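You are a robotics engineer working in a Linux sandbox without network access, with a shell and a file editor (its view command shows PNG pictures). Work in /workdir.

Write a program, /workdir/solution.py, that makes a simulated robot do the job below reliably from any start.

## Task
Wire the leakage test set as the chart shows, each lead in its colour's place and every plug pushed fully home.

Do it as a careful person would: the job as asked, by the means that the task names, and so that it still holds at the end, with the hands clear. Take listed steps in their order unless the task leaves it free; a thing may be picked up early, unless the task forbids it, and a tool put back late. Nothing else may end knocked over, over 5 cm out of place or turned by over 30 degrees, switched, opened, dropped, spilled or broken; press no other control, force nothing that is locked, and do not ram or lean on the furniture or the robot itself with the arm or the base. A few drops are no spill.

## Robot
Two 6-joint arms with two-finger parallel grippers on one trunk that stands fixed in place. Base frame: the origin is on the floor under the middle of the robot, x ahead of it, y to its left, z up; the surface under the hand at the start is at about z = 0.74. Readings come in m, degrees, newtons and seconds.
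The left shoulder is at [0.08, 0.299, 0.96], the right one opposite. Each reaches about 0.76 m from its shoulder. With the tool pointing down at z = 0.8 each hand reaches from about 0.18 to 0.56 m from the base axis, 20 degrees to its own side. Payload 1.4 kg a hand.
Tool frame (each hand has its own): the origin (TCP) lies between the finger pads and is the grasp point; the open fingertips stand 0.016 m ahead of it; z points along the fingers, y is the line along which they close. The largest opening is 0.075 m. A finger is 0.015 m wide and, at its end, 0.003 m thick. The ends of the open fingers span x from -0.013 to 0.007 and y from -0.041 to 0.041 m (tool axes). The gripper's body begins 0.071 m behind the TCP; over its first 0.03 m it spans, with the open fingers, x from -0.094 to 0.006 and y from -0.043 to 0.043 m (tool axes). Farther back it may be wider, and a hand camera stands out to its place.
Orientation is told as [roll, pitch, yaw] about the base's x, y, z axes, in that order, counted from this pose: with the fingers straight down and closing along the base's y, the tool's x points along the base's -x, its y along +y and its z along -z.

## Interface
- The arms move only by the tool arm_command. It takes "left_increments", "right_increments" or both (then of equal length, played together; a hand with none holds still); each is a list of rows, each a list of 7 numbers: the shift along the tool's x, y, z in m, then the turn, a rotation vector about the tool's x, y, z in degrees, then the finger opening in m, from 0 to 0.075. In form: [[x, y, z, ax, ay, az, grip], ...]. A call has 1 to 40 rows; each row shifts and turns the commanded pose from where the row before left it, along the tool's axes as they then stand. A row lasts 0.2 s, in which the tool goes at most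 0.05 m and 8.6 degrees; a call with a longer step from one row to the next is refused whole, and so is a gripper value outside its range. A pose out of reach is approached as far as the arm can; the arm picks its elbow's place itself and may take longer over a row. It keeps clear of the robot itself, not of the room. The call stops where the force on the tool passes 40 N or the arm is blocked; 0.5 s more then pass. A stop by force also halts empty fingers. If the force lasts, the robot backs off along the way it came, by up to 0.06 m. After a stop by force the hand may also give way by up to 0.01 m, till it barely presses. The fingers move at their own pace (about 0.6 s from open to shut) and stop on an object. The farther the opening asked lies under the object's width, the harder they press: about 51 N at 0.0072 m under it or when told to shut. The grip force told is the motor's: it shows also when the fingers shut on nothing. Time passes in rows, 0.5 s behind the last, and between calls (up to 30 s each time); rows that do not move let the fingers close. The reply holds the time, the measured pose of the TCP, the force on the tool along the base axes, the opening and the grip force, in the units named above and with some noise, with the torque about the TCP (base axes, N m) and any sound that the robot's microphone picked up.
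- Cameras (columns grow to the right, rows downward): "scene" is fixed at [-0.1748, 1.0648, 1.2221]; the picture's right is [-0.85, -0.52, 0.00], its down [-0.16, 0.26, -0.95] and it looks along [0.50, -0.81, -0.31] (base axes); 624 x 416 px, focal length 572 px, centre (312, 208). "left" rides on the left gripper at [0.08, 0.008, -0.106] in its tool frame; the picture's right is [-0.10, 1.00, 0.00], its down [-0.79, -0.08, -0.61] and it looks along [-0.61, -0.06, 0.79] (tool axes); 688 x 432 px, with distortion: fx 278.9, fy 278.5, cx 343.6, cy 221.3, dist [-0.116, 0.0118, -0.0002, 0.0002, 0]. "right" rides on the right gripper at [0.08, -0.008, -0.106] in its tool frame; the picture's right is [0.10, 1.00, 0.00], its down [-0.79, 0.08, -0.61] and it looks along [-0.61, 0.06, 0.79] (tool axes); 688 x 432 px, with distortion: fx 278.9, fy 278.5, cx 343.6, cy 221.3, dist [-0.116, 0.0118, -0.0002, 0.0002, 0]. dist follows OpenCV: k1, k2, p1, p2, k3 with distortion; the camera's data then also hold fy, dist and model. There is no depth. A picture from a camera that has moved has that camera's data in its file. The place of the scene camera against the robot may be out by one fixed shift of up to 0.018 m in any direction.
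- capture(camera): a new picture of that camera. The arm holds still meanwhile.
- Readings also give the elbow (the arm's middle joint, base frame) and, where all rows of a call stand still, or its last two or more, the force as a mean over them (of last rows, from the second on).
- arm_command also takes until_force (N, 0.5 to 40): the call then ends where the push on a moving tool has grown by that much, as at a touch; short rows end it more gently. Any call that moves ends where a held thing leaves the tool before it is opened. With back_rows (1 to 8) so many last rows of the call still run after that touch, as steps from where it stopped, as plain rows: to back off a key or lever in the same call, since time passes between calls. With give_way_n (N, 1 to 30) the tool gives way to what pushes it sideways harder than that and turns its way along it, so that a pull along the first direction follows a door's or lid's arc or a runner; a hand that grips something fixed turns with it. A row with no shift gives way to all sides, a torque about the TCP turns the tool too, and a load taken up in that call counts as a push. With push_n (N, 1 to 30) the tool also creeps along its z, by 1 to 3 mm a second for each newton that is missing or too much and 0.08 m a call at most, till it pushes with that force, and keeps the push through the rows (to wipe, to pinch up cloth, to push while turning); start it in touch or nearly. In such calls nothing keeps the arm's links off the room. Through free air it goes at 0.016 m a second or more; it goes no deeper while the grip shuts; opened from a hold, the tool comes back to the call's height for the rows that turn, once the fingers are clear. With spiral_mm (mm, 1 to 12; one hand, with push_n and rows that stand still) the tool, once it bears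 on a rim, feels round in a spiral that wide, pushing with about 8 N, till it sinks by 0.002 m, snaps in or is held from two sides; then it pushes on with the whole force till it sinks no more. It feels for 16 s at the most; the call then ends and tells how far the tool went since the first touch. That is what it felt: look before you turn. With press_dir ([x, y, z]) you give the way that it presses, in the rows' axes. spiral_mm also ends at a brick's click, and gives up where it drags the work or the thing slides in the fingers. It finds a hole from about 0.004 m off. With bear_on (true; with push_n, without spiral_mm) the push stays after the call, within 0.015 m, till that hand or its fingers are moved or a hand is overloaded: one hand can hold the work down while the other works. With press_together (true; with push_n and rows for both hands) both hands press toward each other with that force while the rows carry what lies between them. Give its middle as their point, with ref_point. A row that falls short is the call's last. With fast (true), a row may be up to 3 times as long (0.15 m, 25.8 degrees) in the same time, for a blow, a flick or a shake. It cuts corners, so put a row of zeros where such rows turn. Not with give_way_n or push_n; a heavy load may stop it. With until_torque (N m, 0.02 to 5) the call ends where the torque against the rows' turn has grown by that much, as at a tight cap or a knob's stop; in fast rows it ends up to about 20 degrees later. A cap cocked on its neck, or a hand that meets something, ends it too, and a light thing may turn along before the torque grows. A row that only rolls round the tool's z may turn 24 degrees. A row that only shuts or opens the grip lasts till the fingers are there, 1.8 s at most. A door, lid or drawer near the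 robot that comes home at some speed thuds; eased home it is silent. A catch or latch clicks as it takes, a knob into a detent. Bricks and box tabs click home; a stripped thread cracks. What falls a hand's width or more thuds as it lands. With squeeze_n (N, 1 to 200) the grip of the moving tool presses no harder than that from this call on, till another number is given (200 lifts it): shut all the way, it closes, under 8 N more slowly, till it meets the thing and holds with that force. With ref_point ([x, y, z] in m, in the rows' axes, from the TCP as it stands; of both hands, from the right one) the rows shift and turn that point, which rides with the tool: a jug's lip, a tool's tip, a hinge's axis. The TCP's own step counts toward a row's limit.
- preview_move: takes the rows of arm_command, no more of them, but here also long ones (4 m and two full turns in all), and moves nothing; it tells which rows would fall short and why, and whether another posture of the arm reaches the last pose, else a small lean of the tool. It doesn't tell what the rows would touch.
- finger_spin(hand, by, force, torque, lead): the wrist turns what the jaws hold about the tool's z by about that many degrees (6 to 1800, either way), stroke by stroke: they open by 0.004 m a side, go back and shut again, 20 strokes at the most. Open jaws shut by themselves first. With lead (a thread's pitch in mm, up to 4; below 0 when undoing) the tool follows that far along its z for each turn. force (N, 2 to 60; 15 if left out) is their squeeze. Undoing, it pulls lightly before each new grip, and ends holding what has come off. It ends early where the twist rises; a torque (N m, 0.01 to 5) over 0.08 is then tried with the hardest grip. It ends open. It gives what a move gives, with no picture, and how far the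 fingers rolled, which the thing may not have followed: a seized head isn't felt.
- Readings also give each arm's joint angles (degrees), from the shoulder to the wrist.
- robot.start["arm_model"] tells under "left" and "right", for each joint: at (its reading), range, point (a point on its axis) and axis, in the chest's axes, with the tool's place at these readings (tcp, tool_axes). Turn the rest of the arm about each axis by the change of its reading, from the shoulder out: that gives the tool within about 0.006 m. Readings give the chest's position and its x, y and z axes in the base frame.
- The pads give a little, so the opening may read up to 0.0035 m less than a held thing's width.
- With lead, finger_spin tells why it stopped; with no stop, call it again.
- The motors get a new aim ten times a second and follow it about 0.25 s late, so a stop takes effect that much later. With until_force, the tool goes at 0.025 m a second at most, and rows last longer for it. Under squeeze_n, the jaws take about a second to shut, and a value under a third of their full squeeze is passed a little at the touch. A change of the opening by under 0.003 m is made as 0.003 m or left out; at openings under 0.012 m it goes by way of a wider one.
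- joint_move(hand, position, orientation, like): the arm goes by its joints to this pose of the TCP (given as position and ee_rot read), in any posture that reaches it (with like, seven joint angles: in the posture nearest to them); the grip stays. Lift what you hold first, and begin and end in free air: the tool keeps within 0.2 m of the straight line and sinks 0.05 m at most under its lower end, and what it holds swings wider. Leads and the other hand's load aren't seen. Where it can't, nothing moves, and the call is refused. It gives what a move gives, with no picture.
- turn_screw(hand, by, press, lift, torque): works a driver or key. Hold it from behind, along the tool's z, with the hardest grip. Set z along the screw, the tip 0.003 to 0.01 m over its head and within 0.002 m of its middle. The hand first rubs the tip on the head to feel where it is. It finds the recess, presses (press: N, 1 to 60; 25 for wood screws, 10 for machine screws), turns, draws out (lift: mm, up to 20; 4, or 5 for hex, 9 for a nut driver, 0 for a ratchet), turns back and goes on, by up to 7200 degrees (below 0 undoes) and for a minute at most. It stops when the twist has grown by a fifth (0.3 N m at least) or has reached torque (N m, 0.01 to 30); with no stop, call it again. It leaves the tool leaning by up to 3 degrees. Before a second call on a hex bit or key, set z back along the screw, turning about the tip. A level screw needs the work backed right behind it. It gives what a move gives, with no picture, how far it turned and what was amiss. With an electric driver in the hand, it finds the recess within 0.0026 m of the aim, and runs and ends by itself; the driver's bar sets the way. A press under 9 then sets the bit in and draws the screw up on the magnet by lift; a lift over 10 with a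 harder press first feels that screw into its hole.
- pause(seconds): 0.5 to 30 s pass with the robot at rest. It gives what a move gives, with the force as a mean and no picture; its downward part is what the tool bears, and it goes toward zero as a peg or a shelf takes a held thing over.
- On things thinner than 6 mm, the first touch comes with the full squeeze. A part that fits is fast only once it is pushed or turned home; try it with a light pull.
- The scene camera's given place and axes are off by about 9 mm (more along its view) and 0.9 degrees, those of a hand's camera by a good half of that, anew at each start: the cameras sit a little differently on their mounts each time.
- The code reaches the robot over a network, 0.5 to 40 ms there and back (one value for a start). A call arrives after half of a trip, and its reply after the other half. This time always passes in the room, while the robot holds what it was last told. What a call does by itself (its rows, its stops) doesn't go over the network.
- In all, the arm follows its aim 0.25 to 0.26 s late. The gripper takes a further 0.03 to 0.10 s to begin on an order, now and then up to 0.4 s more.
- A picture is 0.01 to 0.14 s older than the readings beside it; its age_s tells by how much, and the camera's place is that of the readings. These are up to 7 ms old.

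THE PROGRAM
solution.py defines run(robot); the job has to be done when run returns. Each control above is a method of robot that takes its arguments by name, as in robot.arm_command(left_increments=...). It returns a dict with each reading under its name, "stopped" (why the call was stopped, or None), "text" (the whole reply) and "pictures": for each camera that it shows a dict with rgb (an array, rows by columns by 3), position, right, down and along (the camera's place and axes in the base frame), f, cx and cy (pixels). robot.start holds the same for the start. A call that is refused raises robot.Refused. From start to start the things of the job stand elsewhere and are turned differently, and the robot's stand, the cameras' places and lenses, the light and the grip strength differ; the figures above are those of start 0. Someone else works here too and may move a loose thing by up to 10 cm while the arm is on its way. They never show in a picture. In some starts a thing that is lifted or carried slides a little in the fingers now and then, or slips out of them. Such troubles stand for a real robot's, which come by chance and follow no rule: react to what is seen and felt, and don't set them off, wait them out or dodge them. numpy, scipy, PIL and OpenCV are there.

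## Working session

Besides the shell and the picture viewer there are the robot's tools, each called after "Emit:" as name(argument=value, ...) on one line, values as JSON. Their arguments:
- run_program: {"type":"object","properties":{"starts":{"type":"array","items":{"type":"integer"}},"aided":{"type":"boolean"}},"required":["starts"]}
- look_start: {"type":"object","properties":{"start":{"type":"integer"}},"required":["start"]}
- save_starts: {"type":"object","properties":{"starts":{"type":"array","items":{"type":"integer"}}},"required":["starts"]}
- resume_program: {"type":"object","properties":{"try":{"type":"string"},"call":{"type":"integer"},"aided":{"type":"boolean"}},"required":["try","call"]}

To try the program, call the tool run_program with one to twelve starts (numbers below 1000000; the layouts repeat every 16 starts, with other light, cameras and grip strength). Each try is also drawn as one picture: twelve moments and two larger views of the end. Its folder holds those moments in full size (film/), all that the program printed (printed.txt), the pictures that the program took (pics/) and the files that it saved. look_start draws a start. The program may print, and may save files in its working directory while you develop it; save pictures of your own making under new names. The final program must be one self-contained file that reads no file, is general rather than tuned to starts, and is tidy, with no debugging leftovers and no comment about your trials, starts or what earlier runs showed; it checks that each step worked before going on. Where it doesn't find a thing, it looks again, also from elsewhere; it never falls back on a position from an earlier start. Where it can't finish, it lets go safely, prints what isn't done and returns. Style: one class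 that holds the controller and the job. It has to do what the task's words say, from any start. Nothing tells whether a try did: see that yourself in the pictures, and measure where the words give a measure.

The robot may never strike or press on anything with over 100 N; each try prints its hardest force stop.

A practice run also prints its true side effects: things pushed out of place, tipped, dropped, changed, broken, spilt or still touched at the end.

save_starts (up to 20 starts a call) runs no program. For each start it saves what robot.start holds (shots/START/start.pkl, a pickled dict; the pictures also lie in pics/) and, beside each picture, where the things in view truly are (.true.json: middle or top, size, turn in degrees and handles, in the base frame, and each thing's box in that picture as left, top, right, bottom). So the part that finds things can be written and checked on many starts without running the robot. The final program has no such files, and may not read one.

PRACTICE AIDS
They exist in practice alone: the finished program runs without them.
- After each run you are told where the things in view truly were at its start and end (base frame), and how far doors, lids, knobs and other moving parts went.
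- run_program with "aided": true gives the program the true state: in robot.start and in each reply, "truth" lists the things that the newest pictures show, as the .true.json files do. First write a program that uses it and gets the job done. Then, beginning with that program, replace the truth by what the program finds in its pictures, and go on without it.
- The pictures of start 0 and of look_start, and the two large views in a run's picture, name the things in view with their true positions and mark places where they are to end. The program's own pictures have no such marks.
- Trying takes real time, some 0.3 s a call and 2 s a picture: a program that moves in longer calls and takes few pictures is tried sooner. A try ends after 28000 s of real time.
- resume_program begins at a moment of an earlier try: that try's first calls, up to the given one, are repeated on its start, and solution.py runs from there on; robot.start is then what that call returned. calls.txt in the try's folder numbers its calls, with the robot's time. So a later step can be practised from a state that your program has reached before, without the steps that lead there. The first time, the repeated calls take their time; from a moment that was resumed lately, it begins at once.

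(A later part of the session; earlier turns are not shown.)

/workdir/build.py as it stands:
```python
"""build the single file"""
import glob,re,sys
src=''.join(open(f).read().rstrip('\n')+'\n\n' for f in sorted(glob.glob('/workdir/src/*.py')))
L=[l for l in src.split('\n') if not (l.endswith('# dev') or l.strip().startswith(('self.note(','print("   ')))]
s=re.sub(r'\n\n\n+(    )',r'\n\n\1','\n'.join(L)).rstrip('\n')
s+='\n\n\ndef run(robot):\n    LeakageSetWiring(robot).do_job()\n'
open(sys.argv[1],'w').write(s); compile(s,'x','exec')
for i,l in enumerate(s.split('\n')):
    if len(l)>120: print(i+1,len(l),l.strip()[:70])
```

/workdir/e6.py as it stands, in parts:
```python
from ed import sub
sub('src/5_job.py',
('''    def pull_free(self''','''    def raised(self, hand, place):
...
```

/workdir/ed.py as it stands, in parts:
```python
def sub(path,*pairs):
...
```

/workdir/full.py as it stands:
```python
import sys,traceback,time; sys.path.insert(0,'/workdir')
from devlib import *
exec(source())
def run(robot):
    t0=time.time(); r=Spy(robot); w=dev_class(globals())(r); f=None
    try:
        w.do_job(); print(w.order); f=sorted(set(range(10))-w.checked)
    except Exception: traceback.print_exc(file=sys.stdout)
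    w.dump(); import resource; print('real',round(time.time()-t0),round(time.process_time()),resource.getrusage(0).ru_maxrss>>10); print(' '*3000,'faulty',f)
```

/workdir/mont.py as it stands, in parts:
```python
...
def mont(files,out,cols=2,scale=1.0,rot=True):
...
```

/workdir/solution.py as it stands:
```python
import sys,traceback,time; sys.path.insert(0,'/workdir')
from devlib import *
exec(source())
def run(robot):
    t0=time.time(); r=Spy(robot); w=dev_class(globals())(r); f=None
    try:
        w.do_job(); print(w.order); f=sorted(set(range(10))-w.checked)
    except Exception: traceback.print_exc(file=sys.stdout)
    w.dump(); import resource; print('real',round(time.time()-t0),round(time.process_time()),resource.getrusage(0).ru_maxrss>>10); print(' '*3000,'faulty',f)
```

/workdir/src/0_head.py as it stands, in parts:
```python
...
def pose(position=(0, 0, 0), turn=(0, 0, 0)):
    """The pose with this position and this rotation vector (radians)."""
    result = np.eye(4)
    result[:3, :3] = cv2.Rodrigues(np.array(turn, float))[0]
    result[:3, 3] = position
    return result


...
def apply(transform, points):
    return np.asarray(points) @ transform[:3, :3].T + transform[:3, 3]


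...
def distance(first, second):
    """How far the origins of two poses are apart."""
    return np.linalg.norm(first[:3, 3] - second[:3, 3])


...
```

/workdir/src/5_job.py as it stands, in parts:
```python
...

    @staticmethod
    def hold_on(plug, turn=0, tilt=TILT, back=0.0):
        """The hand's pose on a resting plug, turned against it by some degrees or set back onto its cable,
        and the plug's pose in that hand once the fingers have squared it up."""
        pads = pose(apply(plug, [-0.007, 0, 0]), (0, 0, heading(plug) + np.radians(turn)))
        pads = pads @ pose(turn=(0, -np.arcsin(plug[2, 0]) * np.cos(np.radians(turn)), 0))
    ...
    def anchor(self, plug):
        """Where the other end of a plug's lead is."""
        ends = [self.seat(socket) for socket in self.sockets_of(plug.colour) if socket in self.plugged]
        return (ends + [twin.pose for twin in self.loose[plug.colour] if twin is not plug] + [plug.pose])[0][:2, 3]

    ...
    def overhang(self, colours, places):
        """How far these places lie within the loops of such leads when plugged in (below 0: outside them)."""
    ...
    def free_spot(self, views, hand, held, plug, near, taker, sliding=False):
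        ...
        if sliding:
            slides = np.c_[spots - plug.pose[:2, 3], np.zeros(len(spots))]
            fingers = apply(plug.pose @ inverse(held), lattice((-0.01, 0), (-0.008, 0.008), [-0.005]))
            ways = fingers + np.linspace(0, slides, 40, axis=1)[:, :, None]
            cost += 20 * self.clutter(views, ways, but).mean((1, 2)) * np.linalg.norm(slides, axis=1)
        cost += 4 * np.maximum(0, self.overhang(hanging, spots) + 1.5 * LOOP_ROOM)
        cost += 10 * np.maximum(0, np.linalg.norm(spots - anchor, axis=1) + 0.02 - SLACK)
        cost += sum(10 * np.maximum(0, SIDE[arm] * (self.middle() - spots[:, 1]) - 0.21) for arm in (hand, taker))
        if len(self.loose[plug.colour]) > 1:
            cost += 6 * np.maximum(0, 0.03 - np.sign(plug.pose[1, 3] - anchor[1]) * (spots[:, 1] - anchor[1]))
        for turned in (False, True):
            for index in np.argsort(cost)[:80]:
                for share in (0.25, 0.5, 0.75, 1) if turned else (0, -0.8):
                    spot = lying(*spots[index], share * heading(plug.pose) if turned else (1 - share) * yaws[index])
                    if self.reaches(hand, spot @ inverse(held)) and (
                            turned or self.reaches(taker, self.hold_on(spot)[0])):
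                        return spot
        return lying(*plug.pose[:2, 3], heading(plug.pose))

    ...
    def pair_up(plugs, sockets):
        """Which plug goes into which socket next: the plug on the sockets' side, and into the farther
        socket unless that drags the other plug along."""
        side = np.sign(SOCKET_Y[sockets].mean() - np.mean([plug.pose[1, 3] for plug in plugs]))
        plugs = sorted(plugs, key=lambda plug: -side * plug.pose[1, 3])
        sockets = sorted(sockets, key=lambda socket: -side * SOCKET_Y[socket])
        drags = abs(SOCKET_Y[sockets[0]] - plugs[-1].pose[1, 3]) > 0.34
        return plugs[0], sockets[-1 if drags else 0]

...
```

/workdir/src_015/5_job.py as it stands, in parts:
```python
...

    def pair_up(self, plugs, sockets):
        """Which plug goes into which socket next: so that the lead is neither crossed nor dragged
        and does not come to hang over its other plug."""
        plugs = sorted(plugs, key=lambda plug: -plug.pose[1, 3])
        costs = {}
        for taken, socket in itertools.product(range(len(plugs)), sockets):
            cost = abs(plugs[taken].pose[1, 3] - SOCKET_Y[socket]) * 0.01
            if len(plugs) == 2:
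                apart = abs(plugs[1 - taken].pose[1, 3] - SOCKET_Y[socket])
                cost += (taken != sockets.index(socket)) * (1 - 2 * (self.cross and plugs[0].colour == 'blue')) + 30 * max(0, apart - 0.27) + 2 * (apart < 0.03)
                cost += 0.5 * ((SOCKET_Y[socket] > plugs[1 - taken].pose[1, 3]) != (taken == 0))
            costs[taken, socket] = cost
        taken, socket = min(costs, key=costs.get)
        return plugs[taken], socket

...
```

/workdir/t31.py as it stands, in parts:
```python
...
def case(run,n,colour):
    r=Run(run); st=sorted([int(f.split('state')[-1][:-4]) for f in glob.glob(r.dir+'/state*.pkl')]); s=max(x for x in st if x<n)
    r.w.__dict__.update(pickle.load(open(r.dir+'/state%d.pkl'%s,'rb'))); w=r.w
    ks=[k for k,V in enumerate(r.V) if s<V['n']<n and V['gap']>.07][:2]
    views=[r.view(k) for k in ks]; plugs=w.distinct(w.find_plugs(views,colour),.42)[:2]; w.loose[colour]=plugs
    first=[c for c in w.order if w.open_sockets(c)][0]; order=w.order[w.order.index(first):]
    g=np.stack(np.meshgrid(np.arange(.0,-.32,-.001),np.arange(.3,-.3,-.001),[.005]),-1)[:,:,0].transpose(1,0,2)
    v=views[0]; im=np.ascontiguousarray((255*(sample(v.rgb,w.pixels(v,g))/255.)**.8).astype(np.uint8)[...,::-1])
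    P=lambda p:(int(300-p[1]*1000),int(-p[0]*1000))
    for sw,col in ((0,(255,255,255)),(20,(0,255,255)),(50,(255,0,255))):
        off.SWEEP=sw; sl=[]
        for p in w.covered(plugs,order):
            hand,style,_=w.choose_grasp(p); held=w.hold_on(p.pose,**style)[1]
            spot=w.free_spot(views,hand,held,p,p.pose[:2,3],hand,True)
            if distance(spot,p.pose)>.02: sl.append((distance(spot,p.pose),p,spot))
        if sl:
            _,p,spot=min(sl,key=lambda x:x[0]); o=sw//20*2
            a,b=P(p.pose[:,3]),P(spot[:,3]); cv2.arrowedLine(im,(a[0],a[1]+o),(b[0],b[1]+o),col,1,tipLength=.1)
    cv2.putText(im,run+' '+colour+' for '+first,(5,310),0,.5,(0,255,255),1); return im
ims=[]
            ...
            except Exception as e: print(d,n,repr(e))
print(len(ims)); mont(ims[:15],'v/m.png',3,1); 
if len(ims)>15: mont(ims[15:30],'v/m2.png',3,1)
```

View /workdir/v/m.png

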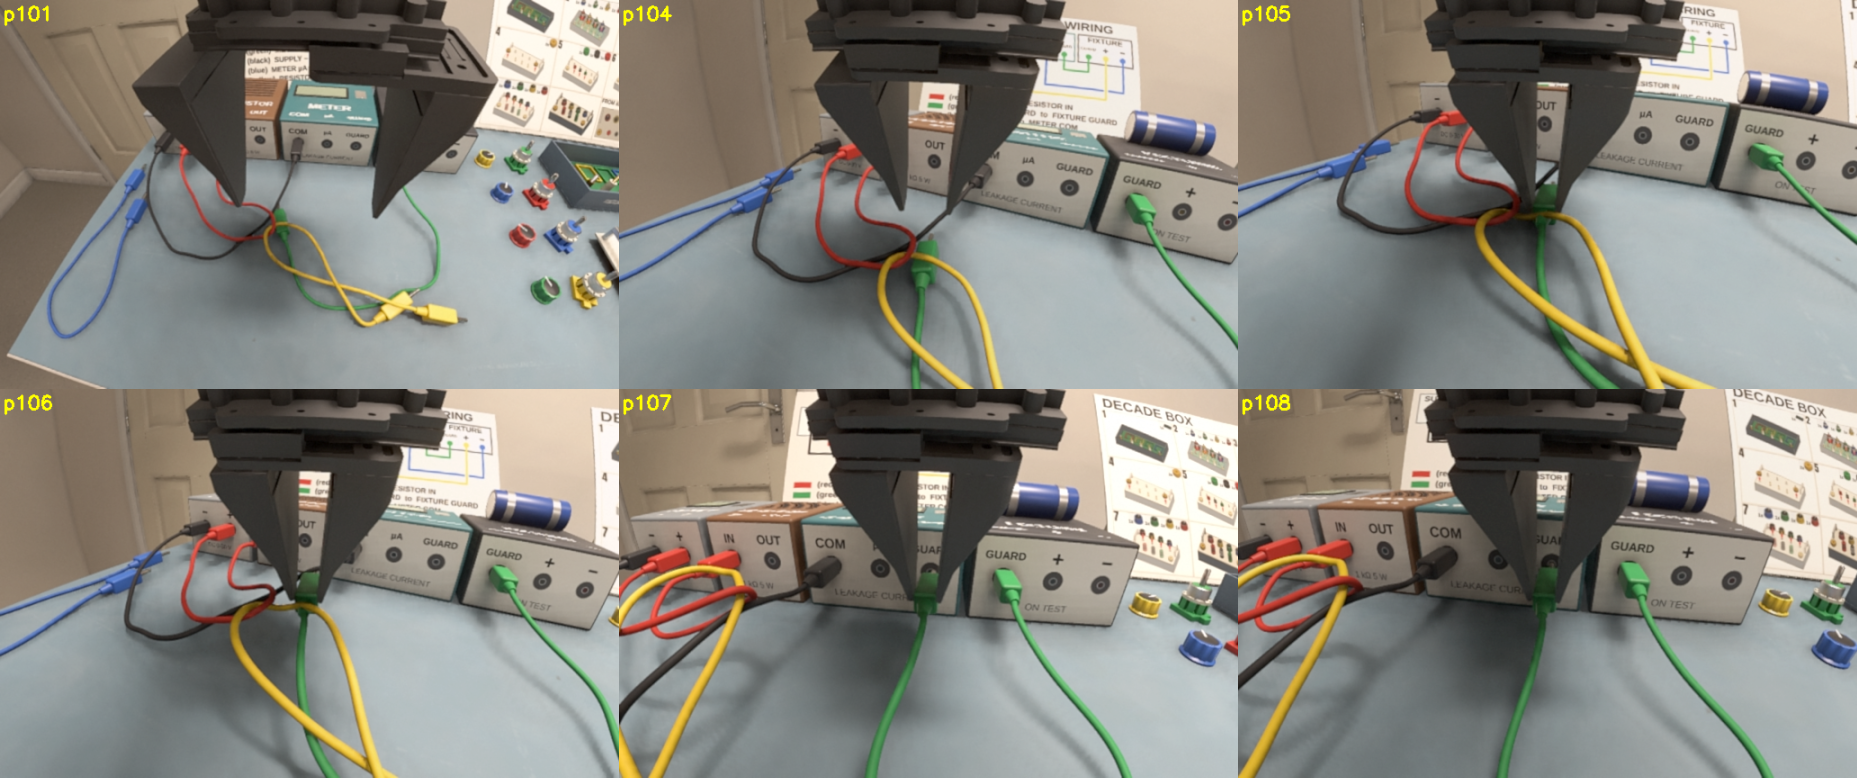

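```bash
cd /workdir; cat > e7.py <<'EOF'
from ed import sub
sub('src/5_job.py',
('''        if len(self.loose[plug.colour]) > 1:
            cost += 6 * np.maximum(0, 0.03 - np.sign(plug.pose[1, 3] - anchor[1]) * (spots[:, 1] - anchor[1]))
''','''        for twin in self.loose[plug.colour]:
            if twin is not plug:
                line = apply(twin.pose, np.linspace((-0.08, 0, 0), (0.04, 0, 0), 13))[:, None, :2]
                cost += 10 * np.maximum(0, 0.03 - np.linalg.norm(line - spots, axis=2).min(0))
                cost += 6 * np.maximum(0, 0.03 - np.sign(plug.pose[1, 3] - anchor[1]) * (spots[:, 1] - anchor[1]))
'''),
('''    @staticmethod
    def pair_up(plugs, sockets):
        """Which plug goes into which socket next: the plug on the sockets' side, and into the farther
        socket unless that drags the other plug along."""
''','''    def pair_up(self, plugs, sockets):
        """Which plug goes into which socket next: the plug on the sockets' side, and into the farther
        socket unless that drags the other plug along.  After three vain grasps its twin goes first."""
'''),
('''        drags = abs(''','''        if len(self.ways_tried) > 2:
            return plugs[-1], sockets[-1]
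        drags = abs('''),
)
sub('t31.py',("r.w.__dict__.update(pickle","r.w.__dict__.update(setbacks=0,hands_failed=[]); r.w.__dict__.update(pickle"),
("for sw,col in ((0,(255,255,255)),(20,(0,255,255)),(50,(255,0,255))):","for sw,col in ((20,(0,255,255)),):"),
("if distance(spot,p.pose)>.02: sl","b,a=w.overhang(order[:order.index(colour)],[p.pose[:,3],spot[:,3]])\n            if a<b-.01: sl"),
("mont(ims[:15],'v/m.png',3,1)","mont(ims[:28],'v/m.png',4,.75)"))
EOF
python3 e7.py; OMP_NUM_THREADS=1 python3 t31.py 027 020
```

```text
29
```

View /workdir/v/m.png

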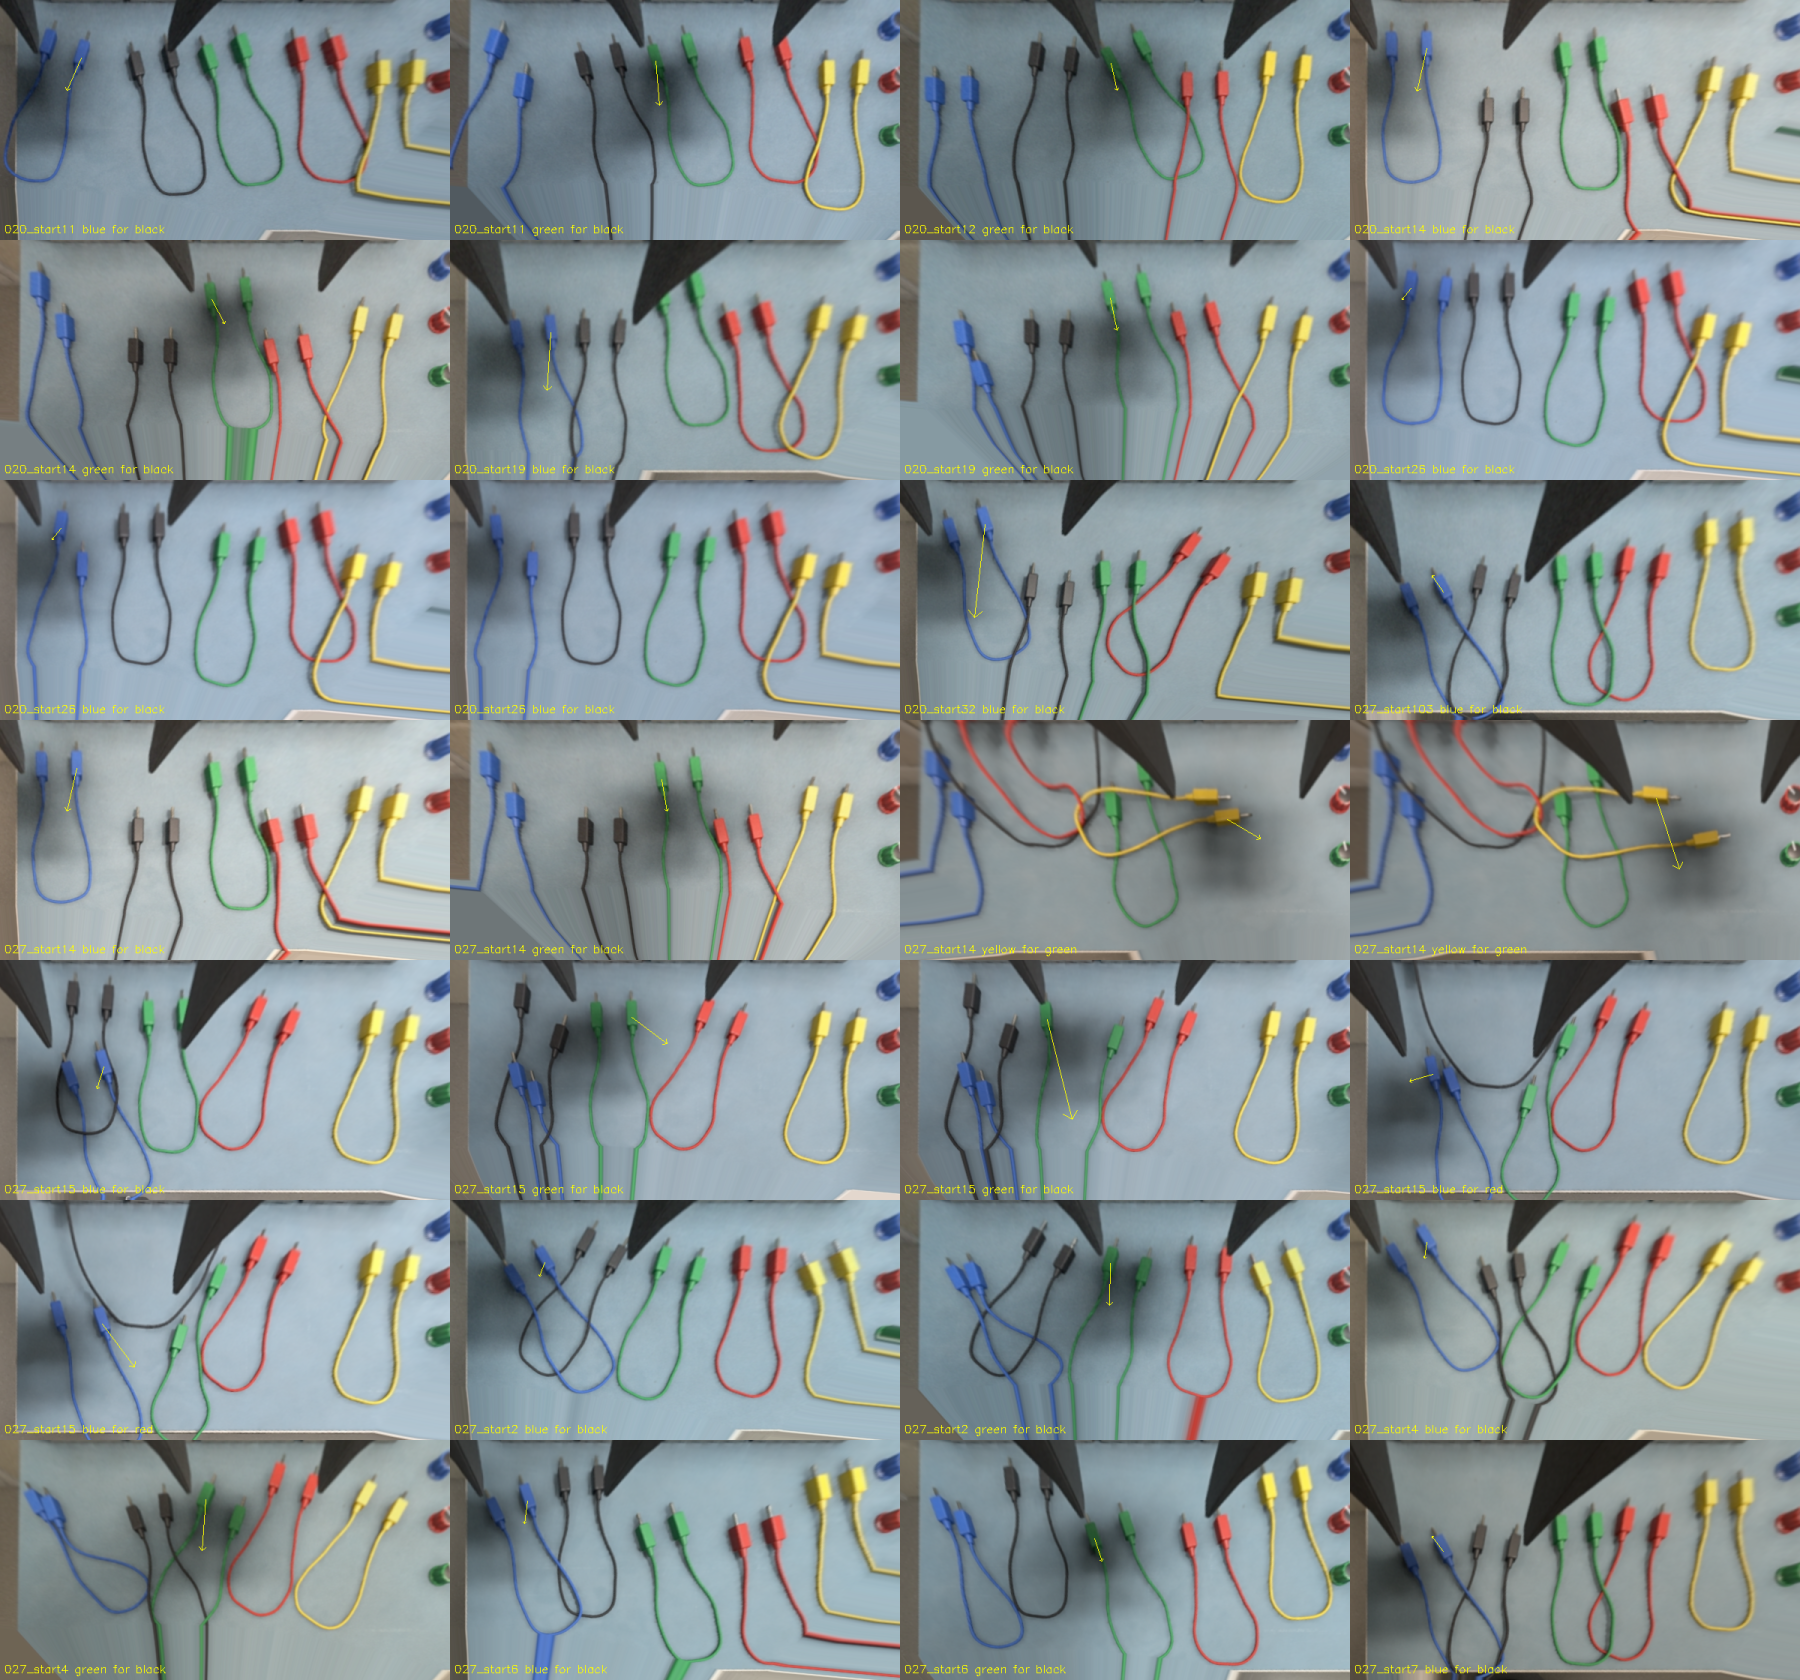

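```bash
cd /workdir; python3 build.py final_new.py; python3 chk.py final_new.py; cp -r src src_028; cp full.py solution.py
```

```text
missing attrs [] unused methods ['do_job']
unused globals ['run']
long lines 0 total 1591
```

Emit:
run_program(starts=[112,113,131,117,120,121,122,123,124,125,127,130], aided=true)

```text
start 112: the program ran to its end; ended at 1290 s after 815 calls; force stops 0; side effects: none; picture: runs/028_start112/film.png
truly, at the start (base frame, m): blue test lead middle [0.37, 0.304, 0.743]; blue banana plug middle [0.475, 0.361, 0.747], turned -72.0 degrees; blue banana plug middle [0.49, 0.317, 0.747], turned -72.0 degrees; black test lead middle [0.282, 0.244, 0.743]; black banana plug middle [0.404, 0.253, 0.747], turned -97.0 degrees; black banana plug middle [0.394, 0.206, 0.747], turned -97.0 degrees; green test lead middle [0.303, 0.134, 0.744]; green banana plug middle [0.42, 0.159, 0.747], turned -87.0 degrees; green banana plug middle [0.421, 0.113, 0.747], turned -94.0 degrees; red test lead middle [0.346, 0.092, 0.743]; red banana plug middle [0.456, 0.043, 0.747], turned -125.0 degrees; red banana plug middle [0.429, 0.006, 0.747], turned -123.0 degrees; yellow test lead middle [0.286, -0.046, 0.743]; yellow banana plug middle [0.406, -0.042, 0.747], turned -99.0 degrees; yellow banana plug middle [0.398, -0.088, 0.747], turned -99.0 degrees; dial panel middle [0.38, -0.388, 0.768], turned -90.0 degrees
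truly, at the end (base frame, m): blue test lead middle [0.442, 0.01, 0.769]; blue banana plug middle [0.532, -0.078, 0.78], turned -115.0 degrees; blue banana plug middle [0.532, 0.098, 0.78], turned -90.0 degrees; black test lead middle [0.43, 0.257, 0.762]; black banana plug middle [0.532, 0.333, 0.78], turned -168.0 degrees; black banana plug middle [0.532, 0.138, 0.78], turned -90.0 degrees; green test lead middle [0.418, 0.025, 0.756]; green banana plug middle [0.532, 0.058, 0.78], turned -90.0 degrees; green banana plug middle [0.532, 0.002, 0.78], turned -90.0 degrees; red test lead middle [0.417, 0.264, 0.759]; red banana plug middle [0.532, 0.293, 0.78], turned -90.0 degrees; red banana plug middle [0.532, 0.233, 0.78], turned -90.0 degrees; yellow test lead middle [0.429, 0.079, 0.763]; yellow banana plug middle [0.532, 0.193, 0.78], turned -90.0 degrees; yellow banana plug middle [0.533, -0.038, 0.78], turned -90.0 degrees; dial panel middle [0.38, -0.388, 0.768], turned -90.0 degrees
                                                                                                                                                                                                                                                                                                                                                                                                                                                                                                                                                                                                                                                                                                                                                                                                                                                                                                                                                                                                                                                                                                                                                                                                                                                                                                                                                                                                                                           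                                                                                                                                                                                                                                                                                                                                                                                                                                                                                                                                                                                                                                                                                                                                                                                                                                                                                                                                                                                                                                                                                                                                               faulty []

start 113: the program ran to its end; ended at 967 s after 624 calls; force stops 0; side effects: none; picture: runs/028_start113/film.png
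truly, at the start (base frame, m): blue test lead middle [0.348, 0.357, 0.743]; blue banana plug middle [0.469, 0.356, 0.747], turned -101.0 degrees; blue banana plug middle [0.46, 0.311, 0.747], turned -101.0 degrees; black test lead middle [0.353, 0.211, 0.743]; black banana plug middle [0.466, 0.25, 0.747], turned -82.0 degrees; black banana plug middle [0.473, 0.204, 0.747], turned -82.0 degrees; green test lead middle [0.375, 0.12, 0.743]; green banana plug middle [0.491, 0.151, 0.747], turned -86.0 degrees; green banana plug middle [0.494, 0.105, 0.747], turned -86.0 degrees; red test lead middle [0.297, 0.001, 0.745]; red banana plug middle [0.398, 0.066, 0.747], turned -66.0 degrees; red banana plug middle [0.416, 0.023, 0.747], turned -72.0 degrees; yellow test lead middle [0.332, 0.001, 0.743]; yellow banana plug middle [0.444, -0.042, 0.747], turned -122.0 degrees; yellow banana plug middle [0.42, -0.081, 0.747], turned -121.0 degrees; dial panel middle [0.38, -0.388, 0.768], turned -90.0 degrees
truly, at the end (base frame, m): blue test lead middle [0.442, 0.011, 0.77]; blue banana plug middle [0.532, -0.078, 0.78], turned -90.0 degrees; blue banana plug middle [0.532, 0.098, 0.78], turned -90.0 degrees; black test lead middle [0.425, 0.234, 0.759]; black banana plug middle [0.532, 0.333, 0.78], turned -90.0 degrees; black banana plug middle [0.532, 0.138, 0.78], turned -90.0 degrees; green test lead middle [0.417, 0.034, 0.758]; green banana plug middle [0.532, 0.058, 0.78], turned -90.0 degrees; green banana plug middle [0.532, 0.002, 0.78], turned -90.0 degrees; red test lead middle [0.416, 0.261, 0.759]; red banana plug middle [0.532, 0.293, 0.78], turned -90.0 degrees; red banana plug middle [0.532, 0.233, 0.78], turned -90.0 degrees; yellow test lead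 middle [0.429, 0.08, 0.765]; yellow banana plug middle [0.532, 0.193, 0.78], turned -90.0 degrees; yellow banana plug middle [0.532, -0.038, 0.78], turned -90.0 degrees; dial panel middle [0.38, -0.388, 0.768], turned -90.0 degrees
                                                                                                                                                                                                                                                                                                                                                                                                                                                                                                                                                                                                                                                                                                                                                                                                                                                                                                                                                                                                                                                                                                                                                                                                                                                                                                                                                                                                                                                                                                                                                                                                                                                                                                                                                                                                                                                                                                                                                                                                                                                                                                                                                                                                                                                       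                                                                                                                                                                                                                                                                                                                                   faulty []

start 131: the program ran to its end; ended at 987 s after 622 calls; force stops 0; side effects: none; picture: runs/028_start131/film.png
truly, at the start (base frame, m): blue test lead middle [0.308, 0.147, 0.743]; blue banana plug middle [0.421, 0.189, 0.747], turned -81.0 degrees; blue banana plug middle [0.427, 0.144, 0.747], turned -83.0 degrees; black test lead middle [0.304, 0.079, 0.744]; black banana plug middle [0.422, 0.1, 0.747], turned -89.0 degrees; black banana plug middle [0.422, 0.053, 0.747], turned -95.0 degrees; green test lead middle [0.362, -0.049, 0.743]; green banana plug middle [0.472, 0.0, 0.747], turned -77.0 degrees; green banana plug middle [0.482, -0.045, 0.747], turned -77.0 degrees; red test lead middle [0.325, -0.145, 0.743]; red banana plug middle [0.432, -0.09, 0.747], turned -74.0 degrees; red banana plug middle [0.444, -0.134, 0.747], turned -74.0 degrees; yellow test lead middle [0.319, -0.206, 0.744]; yellow banana plug middle [0.44, -0.211, 0.747], turned -102.0 degrees; yellow banana plug middle [0.427, -0.256, 0.747], turned -103.0 degrees; green pointer knob middle [0.36, -0.31, 0.749], turned -75.0 degrees
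truly, at the end (base frame, m): blue test lead middle [0.437, -0.156, 0.789]; blue banana plug middle [0.532, -0.228, 0.78], turned 148.0 degrees; blue banana plug middle [0.532, -0.052, 0.78], turned -90.0 degrees; black test lead middle [0.424, 0.087, 0.759]; black banana plug middle [0.532, 0.183, 0.78], turned -89.0 degrees; black banana plug middle [0.532, -0.012, 0.78], turned -91.0 degrees; green test lead middle [0.417, -0.125, 0.758]; green banana plug middle [0.532, -0.092, 0.78], turned -90.0 degrees; green banana plug middle [0.532, -0.148, 0.78], turned -90.0 degrees; red test lead middle [0.416, 0.116, 0.76]; red banana plug middle [0.532, 0.143, 0.78], turned -90.0 degrees; red banana plug middle [0.532, 0.083, 0.78], turned -90.0 degrees; yellow test lead middle [0.429, -0.072, 0.763]; yellow banana plug middle [0.532, 0.043, 0.78], turned -90.0 degrees; yellow banana plug middle [0.532, -0.188, 0.78], turned -90.0 degrees; yellow switch deck middle [0.357, -0.369, 0.767], turned -110.0 degrees
                                                                                                                                                                                                                                                                                                                                                                                                                                                                                                                                                                                                                                                                                                                                                                                                                                                                                                                                                                                                                                                                                                                                                                                                                                                                                                                                                                                                                           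                                                                                                                                                                                                                                                                                                                                                                                                                                                                                                                                                                                                                                                                                                                                                                                                                                                                                                                                                                                                                                                                                                                                                               faulty []

start 117: the program ran to its end; ended at 824 s after 518 calls; force stops 0; side effects: none; picture: runs/028_start117/film.png
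truly, at the start (base frame, m): blue test lead middle [0.271, 0.394, 0.742]; blue banana plug middle [0.388, 0.364, 0.747], turned -115.0 degrees; blue banana plug middle [0.368, 0.323, 0.747], turned -115.0 degrees; black test lead middle [0.329, 0.316, 0.748]; black banana plug middle [0.437, 0.266, 0.747], turned -123.0 degrees; black banana plug middle [0.412, 0.227, 0.747], turned -123.0 degrees; green test lead middle [0.262, 0.169, 0.743]; green banana plug middle [0.382, 0.157, 0.747], turned -107.0 degrees; green banana plug middle [0.368, 0.113, 0.747], turned -107.0 degrees; red test lead middle [0.308, 0.063, 0.743]; red banana plug middle [0.426, 0.041, 0.747], turned -111.0 degrees; red banana plug middle [0.409, -0.001, 0.747], turned -111.0 degrees; yellow test lead middle [0.291, -0.095, 0.743]; yellow banana plug middle [0.408, -0.07, 0.747], turned -89.0 degrees; yellow banana plug middle [0.409, -0.116, 0.747], turned -89.0 degrees; dial panel middle [0.33, -0.388, 0.768], turned -90.0 degrees
truly, at the end (base frame, m): blue test lead middle [0.392, 0.012, 0.77]; blue banana plug middle [0.482, -0.078, 0.78], turned -90.0 degrees; blue banana plug middle [0.482, 0.098, 0.78], turned -90.0 degrees; black test lead middle [0.374, 0.241, 0.761]; black banana plug middle [0.482, 0.333, 0.78], turned -90.0 degrees; black banana plug middle [0.482, 0.138, 0.78], turned -90.0 degrees; green test lead middle [0.367, 0.025, 0.758]; green banana plug middle [0.482, 0.058, 0.78], turned -90.0 degrees; green banana plug middle [0.482, 0.002, 0.78], turned -90.0 degrees; red test lead middle [0.367, 0.252, 0.76]; red banana plug middle [0.482, 0.293, 0.78], turned -90.0 degrees; red banana plug middle [0.482, 0.233, 0.78], turned -90.0 degrees; yellow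 test lead middle [0.379, 0.078, 0.763]; yellow banana plug middle [0.482, 0.193, 0.78], turned -90.0 degrees; yellow banana plug middle [0.482, -0.038, 0.78], turned -90.0 degrees; dial panel middle [0.33, -0.388, 0.768], turned -90.0 degrees
                                                                                                                                                                                                                                                                                                                                                                                                                                                                                                                                                                                                                                                                                                                                                                                                                                                                                                                                                                                                                                                                                                                                                                                                                                                                                                                                                                                                                                                                                                                                                                                                                                                                                                                                                                                                                                                                                                                                                                                                                                                                                                                                                                                                                                            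                                                                                                                                                                                                                                                                                                                                              faulty []

start 120: the program ran to its end; ended at 1013 s after 620 calls; force stops 0; side effects: none; picture: runs/028_start120/film.png
truly, at the start (base frame, m): blue test lead middle [0.313, 0.184, 0.743]; blue banana plug middle [0.406, 0.26, 0.747], turned -61.0 degrees; blue banana plug middle [0.427, 0.219, 0.747], turned -61.0 degrees; black test lead middle [0.287, 0.108, 0.744]; black banana plug middle [0.395, 0.155, 0.747], turned -79.0 degrees; black banana plug middle [0.409, 0.109, 0.747], turned -80.0 degrees; green test lead middle [0.379, 0.052, 0.743]; green banana plug middle [0.496, 0.081, 0.747], turned -87.0 degrees; green banana plug middle [0.498, 0.035, 0.747], turned -87.0 degrees; red test lead middle [0.362, -0.078, 0.743]; red banana plug middle [0.469, -0.023, 0.747], turned -74.0 degrees; red banana plug middle [0.482, -0.068, 0.747], turned -74.0 degrees; yellow test lead middle [0.376, -0.171, 0.743]; yellow banana plug middle [0.482, -0.116, 0.747], turned -74.0 degrees; yellow banana plug middle [0.495, -0.16, 0.747], turned -74.0 degrees; green pointer knob middle [0.36, -0.26, 0.749], turned -75.0 degrees
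truly, at the end (base frame, m): blue test lead middle [0.443, -0.092, 0.769]; blue banana plug middle [0.533, -0.178, 0.78], turned -90.0 degrees; blue banana plug middle [0.532, -0.002, 0.78], turned -90.0 degrees; black test lead middle [0.424, 0.136, 0.758]; black banana plug middle [0.532, 0.233, 0.78], turned -90.0 degrees; black banana plug middle [0.532, 0.038, 0.78], turned -90.0 degrees; green test lead middle [0.423, -0.063, 0.759]; green banana plug middle [0.532, -0.042, 0.78], turned -81.0 degrees; green banana plug middle [0.532, -0.098, 0.78], turned -90.0 degrees; red test lead middle [0.416, 0.165, 0.76]; red banana plug middle [0.532, 0.193, 0.78], turned -90.0 degrees; red banana plug middle [0.532, 0.133, 0.78], turned -90.0 degrees; yellow test lead middle [0.431, -0.019, 0.759]; yellow banana plug middle [0.532, 0.093, 0.78], turned -90.0 degrees; yellow banana plug middle [0.532, -0.138, 0.78], turned -90.0 degrees; dial panel middle [0.38, -0.488, 0.768], turned -90.0 degrees
                                                                                                                                                                                                                                                                                                                                                                                                                                                                                                                                                                                                                                                                                                                                                                                                                                                                                                                                                                                                                                                                                                                                                                                                                                                                                                                                                                                                                                      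                                                                                                                                                                                                                                                                                                                                                                                                                                                                                                                                                                                                                                                                                                                                                                                                                                                                                                                                                                                                                                                                                                                                                    faulty []

start 121: the program ran to its end; ended at 891 s after 548 calls; force stops 0; side effects: none; picture: runs/028_start121/film.png
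truly, at the start (base frame, m): blue test lead middle [0.373, 0.259, 0.743]; blue banana plug middle [0.493, 0.275, 0.747], turned -93.0 degrees; blue banana plug middle [0.49, 0.229, 0.747], turned -93.0 degrees; black test lead middle [0.292, 0.173, 0.743]; black banana plug middle [0.411, 0.155, 0.747], turned -110.0 degrees; black banana plug middle [0.396, 0.112, 0.747], turned -110.0 degrees; green test lead middle [0.358, -0.032, 0.743]; green banana plug middle [0.456, 0.038, 0.747], turned -66.0 degrees; green banana plug middle [0.475, -0.005, 0.747], turned -69.0 degrees; red test lead middle [0.367, -0.086, 0.745]; red banana plug middle [0.483, -0.061, 0.747], turned -87.0 degrees; red banana plug middle [0.485, -0.106, 0.747], turned -88.0 degrees; yellow test lead middle [0.307, -0.181, 0.743]; yellow banana plug middle [0.425, -0.158, 0.747], turned -90.0 degrees; yellow banana plug middle [0.424, -0.204, 0.747], turned -90.0 degrees; dial panel middle [0.38, -0.488, 0.768], turned -90.0 degrees
truly, at the end (base frame, m): blue test lead middle [0.442, -0.088, 0.77]; blue banana plug middle [0.532, -0.178, 0.78], turned -90.0 degrees; blue banana plug middle [0.532, -0.002, 0.78], turned -90.0 degrees; black test lead middle [0.425, 0.134, 0.756]; black banana plug middle [0.532, 0.233, 0.78], turned -90.0 degrees; black banana plug middle [0.532, 0.038, 0.78], turned -90.0 degrees; green test lead middle [0.417, -0.075, 0.758]; green banana plug middle [0.532, -0.042, 0.78], turned -90.0 degrees; green banana plug middle [0.533, -0.098, 0.78], turned -90.0 degrees; red test lead middle [0.416, 0.164, 0.759]; red banana plug middle [0.532, 0.193, 0.78], turned -90.0 degrees; red banana plug middle [0.532, 0.133, 0.78], turned -90.0 degrees; yellow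 test lead middle [0.429, -0.021, 0.763]; yellow banana plug middle [0.532, 0.093, 0.78], turned -90.0 degrees; yellow banana plug middle [0.532, -0.138, 0.78], turned -90.0 degrees; dial panel middle [0.38, -0.488, 0.768], turned -90.0 degrees
                                                                                                                                                                                                                                                                                                                                                                                                                                                                                                                                                                                                                                                                                                                                                                                                                                                                                                                                                                                                                                                                                                                                                                                                                                                                                                                                                                                                                                                                                                                                                                                                                                                                                                                                                                                                                                                                                                                                                                                                                                                                                                                                                                                                                                           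                                                                                                                                                                                                                                                                                                                                               faulty []

start 122: the program ran to its end; ended at 901 s after 561 calls; force stops 0; side effects: none; picture: runs/028_start122/film.png
truly, at the start (base frame, m): blue test lead middle [0.315, 0.192, 0.743]; blue banana plug middle [0.435, 0.195, 0.747], turned -100.0 degrees; blue banana plug middle [0.428, 0.149, 0.747], turned -100.0 degrees; black test lead middle [0.315, 0.089, 0.743]; black banana plug middle [0.433, 0.114, 0.747], turned -89.0 degrees; black banana plug middle [0.433, 0.068, 0.747], turned -89.0 degrees; green test lead middle [0.287, -0.025, 0.743]; green banana plug middle [0.407, -0.016, 0.747], turned -97.0 degrees; green banana plug middle [0.401, -0.062, 0.747], turned -97.0 degrees; red test lead middle [0.315, -0.15, 0.743]; red banana plug middle [0.425, -0.103, 0.747], turned -78.0 degrees; red banana plug middle [0.435, -0.148, 0.747], turned -78.0 degrees; yellow test lead middle [0.259, -0.186, 0.744]; yellow banana plug middle [0.379, -0.19, 0.747], turned -103.0 degrees; yellow banana plug middle [0.368, -0.235, 0.747], turned -104.0 degrees; green pointer knob middle [0.31, -0.31, 0.749], turned -75.0 degrees
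truly, at the end (base frame, m): blue test lead middle [0.393, -0.139, 0.77]; blue banana plug middle [0.482, -0.228, 0.78], turned -90.0 degrees; blue banana plug middle [0.482, -0.052, 0.78], turned -90.0 degrees; black test lead middle [0.375, 0.084, 0.758]; black banana plug middle [0.482, 0.183, 0.78], turned -90.0 degrees; black banana plug middle [0.482, -0.012, 0.78], turned -90.0 degrees; green test lead middle [0.367, -0.125, 0.758]; green banana plug middle [0.482, -0.092, 0.78], turned -90.0 degrees; green banana plug middle [0.482, -0.148, 0.78], turned -90.0 degrees; red test lead middle [0.367, 0.113, 0.759]; red banana plug middle [0.482, 0.143, 0.78], turned -90.0 degrees; red banana plug middle [0.482, 0.083, 0.78], turned -90.0 degrees; yellow test lead middle [0.379, -0.071, 0.763]; yellow banana plug middle [0.482, 0.043, 0.78], turned -90.0 degrees; yellow banana plug middle [0.482, -0.188, 0.78], turned -90.0 degrees; yellow switch deck middle [0.307, -0.369, 0.767], turned -110.0 degrees
                                                                                                                                                                                                                                                                                                                                                                                                                                                                                                                                                                                                                                                                                                                                                                                                                                                                                                                                                                                                                                                                                                                                                                                                                                                                                                                                                                                                                           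                                                                                                                                                                                                                                                                                                                                                                                                                                                                                                                                                                                                                                                                                                                                                                                                                                                                                                                                                                                                                                                                                                                                                               faulty []

start 123: the program ran to its end; ended at 1097 s after 712 calls; force stops 0; side effects: none; picture: runs/028_start123/film.png
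truly, at the start (base frame, m): blue test lead middle [0.318, 0.224, 0.743]; blue banana plug middle [0.437, 0.21, 0.747], turned -108.0 degrees; blue banana plug middle [0.423, 0.166, 0.747], turned -108.0 degrees; black test lead middle [0.299, 0.048, 0.743]; black banana plug middle [0.408, 0.099, 0.747], turned -76.0 degrees; black banana plug middle [0.419, 0.054, 0.747], turned -76.0 degrees; green test lead middle [0.312, -0.053, 0.743]; green banana plug middle [0.418, 0.005, 0.747], turned -72.0 degrees; green banana plug middle [0.432, -0.039, 0.747], turned -72.0 degrees; red test lead middle [0.314, -0.163, 0.743]; red banana plug middle [0.427, -0.114, 0.747], turned -78.0 degrees; red banana plug middle [0.429, -0.161, 0.747], turned -74.0 degrees; yellow test lead middle [0.28, -0.237, 0.744]; yellow banana plug middle [0.398, -0.222, 0.747], turned -90.0 degrees; yellow banana plug middle [0.398, -0.266, 0.747], turned -95.0 degrees; green pointer knob middle [0.31, -0.31, 0.749], turned -75.0 degrees
truly, at the end (base frame, m): blue test lead middle [0.396, -0.149, 0.77]; blue banana plug middle [0.482, -0.228, 0.78], turned -90.0 degrees; blue banana plug middle [0.482, -0.052, 0.78], turned -90.0 degrees; black test lead middle [0.375, 0.081, 0.756]; black banana plug middle [0.482, 0.183, 0.78], turned -89.0 degrees; black banana plug middle [0.482, -0.012, 0.78], turned -90.0 degrees; green test lead middle [0.369, -0.134, 0.757]; green banana plug middle [0.482, -0.092, 0.78], turned -90.0 degrees; green banana plug middle [0.482, -0.148, 0.78], turned -90.0 degrees; red test lead middle [0.366, 0.112, 0.759]; red banana plug middle [0.482, 0.143, 0.78], turned -90.0 degrees; red banana plug middle [0.482, 0.083, 0.78], turned -90.0 degrees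; yellow test lead middle [0.379, -0.072, 0.763]; yellow banana plug middle [0.482, 0.043, 0.78], turned -90.0 degrees; yellow banana plug middle [0.482, -0.188, 0.78], turned -90.0 degrees; yellow switch deck middle [0.307, -0.369, 0.767], turned -110.0 degrees
                                                                                                                                                                                                                                                                                                                                                                                                                                                                                                                                                                                                                                                                                                                                                                                                                                                                                                                                                                                                                                                                                                                                                                                                                                                                                                                                                                                                                                                                                                                                                                                                                                                                                                                                                                                                                                                                                                                                                                                                                                                                                                                                                                                                                         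                                                                                                                                                                                                                                                                                                                                                                 faulty []

start 124: the program ran to its end; ended at 871 s after 550 calls; force stops 0; side effects: none; picture: runs/028_start124/film.png
truly, at the start (base frame, m): blue test lead middle [0.258, 0.302, 0.743]; blue banana plug middle [0.376, 0.328, 0.747], turned -89.0 degrees; blue banana plug middle [0.377, 0.282, 0.747], turned -89.0 degrees; black test lead middle [0.302, 0.186, 0.743]; black banana plug middle [0.422, 0.192, 0.747], turned -98.0 degrees; black banana plug middle [0.415, 0.147, 0.747], turned -98.0 degrees; green test lead middle [0.32, 0.026, 0.743]; green banana plug middle [0.414, 0.1, 0.747], turned -63.0 degrees; green banana plug middle [0.435, 0.059, 0.747], turned -63.0 degrees; red test lead middle [0.265, -0.03, 0.744]; red banana plug middle [0.382, -0.003, 0.747], turned -88.0 degrees; red banana plug middle [0.383, -0.05, 0.747], turned -89.0 degrees; yellow test lead middle [0.29, -0.121, 0.743]; yellow banana plug middle [0.409, -0.111, 0.747], turned -96.0 degrees; yellow banana plug middle [0.404, -0.157, 0.747], turned -96.0 degrees; dial panel middle [0.33, -0.438, 0.768], turned -90.0 degrees
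truly, at the end (base frame, m): blue test lead middle [0.392, -0.043, 0.77]; blue banana plug middle [0.482, -0.128, 0.78], turned -90.0 degrees; blue banana plug middle [0.482, 0.048, 0.78], turned -90.0 degrees; black test lead middle [0.374, 0.184, 0.76]; black banana plug middle [0.482, 0.283, 0.78], turned -90.0 degrees; black banana plug middle [0.482, 0.088, 0.78], turned -90.0 degrees; green test lead middle [0.367, -0.025, 0.758]; green banana plug middle [0.482, 0.008, 0.78], turned -90.0 degrees; green banana plug middle [0.482, -0.048, 0.78], turned -90.0 degrees; red test lead middle [0.367, 0.217, 0.76]; red banana plug middle [0.482, 0.243, 0.78], turned -90.0 degrees; red banana plug middle [0.482, 0.183, 0.78], turned -90.0 degrees; yellow test lead middle [0.379, 0.029, 0.765]; yellow banana plug middle [0.482, 0.143, 0.78], turned -90.0 degrees; yellow banana plug middle [0.482, -0.088, 0.78], turned -90.0 degrees; dial panel middle [0.33, -0.438, 0.768], turned -90.0 degrees
                                                                                                                                                                                                                                                                                                                                                                                                                                                                                                                                                                                                                                                                                                                                                                                                                                                                                                                                                                                                                                                                                                                                                                                                                                                                                                                                                                                                                                           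                                                                                                                                                                                                                                                                                                                                                                                                                                                                                                                                                                                                                                                                                                                                                                                                                                                                                                                                                                                                                                                                                                                                               faulty []

start 125: the program ran to its end; ended at 919 s after 574 calls; force stops 0; side effects: none; picture: runs/028_start125/film.png
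truly, at the start (base frame, m): blue test lead middle [0.241, 0.244, 0.743]; blue banana plug middle [0.36, 0.263, 0.747], turned -92.0 degrees; blue banana plug middle [0.358, 0.217, 0.747], turned -92.0 degrees; black test lead middle [0.289, 0.085, 0.743]; black banana plug middle [0.382, 0.16, 0.747], turned -63.0 degrees; black banana plug middle [0.404, 0.12, 0.747], turned -62.0 degrees; green test lead middle [0.245, 0.053, 0.744]; green banana plug middle [0.365, 0.061, 0.747], turned -90.0 degrees; green banana plug middle [0.36, 0.016, 0.747], turned -99.0 degrees; red test lead middle [0.299, -0.13, 0.748]; red banana plug middle [0.394, -0.055, 0.747], turned -62.0 degrees; red banana plug middle [0.415, -0.096, 0.747], turned -62.0 degrees; yellow test lead middle [0.239, -0.139, 0.743]; yellow banana plug middle [0.359, -0.144, 0.747], turned -104.0 degrees; yellow banana plug middle [0.348, -0.189, 0.747], turned -104.0 degrees; green pointer knob middle [0.31, -0.26, 0.749], turned -75.0 degrees
truly, at the end (base frame, m): blue test lead middle [0.392, -0.093, 0.769]; blue banana plug middle [0.482, -0.178, 0.78], turned -90.0 degrees; blue banana plug middle [0.482, -0.002, 0.78], turned -90.0 degrees; black test lead middle [0.374, 0.137, 0.759]; black banana plug middle [0.482, 0.233, 0.78], turned -90.0 degrees; black banana plug middle [0.482, 0.038, 0.78], turned -90.0 degrees; green test lead middle [0.367, -0.076, 0.758]; green banana plug middle [0.482, -0.042, 0.78], turned -90.0 degrees; green banana plug middle [0.482, -0.098, 0.78], turned -90.0 degrees; red test lead middle [0.366, 0.164, 0.764]; red banana plug middle [0.482, 0.193, 0.78], turned -90.0 degrees; red banana plug middle [0.482, 0.133, 0.78], turned -90.0 degrees;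 yellow test lead middle [0.379, -0.021, 0.763]; yellow banana plug middle [0.482, 0.093, 0.78], turned -90.0 degrees; yellow banana plug middle [0.482, -0.138, 0.78], turned -90.0 degrees; dial panel middle [0.33, -0.488, 0.768], turned -90.0 degrees
                                                                                                                                                                                                                                                                                                                                                                                                                                                                                                                                                                                                                                                                                                                                                                                                                                                                                                                                                                                                                                                                                                                                                                                                                                                                                                                                                                                                                                                                                                                                                                                                                                                                                                                                                                                                                                                                                                                                                                                                                                                                                                                                                                                                                                    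                                                                                                                                                                                                                                                                                                                                                      faulty []

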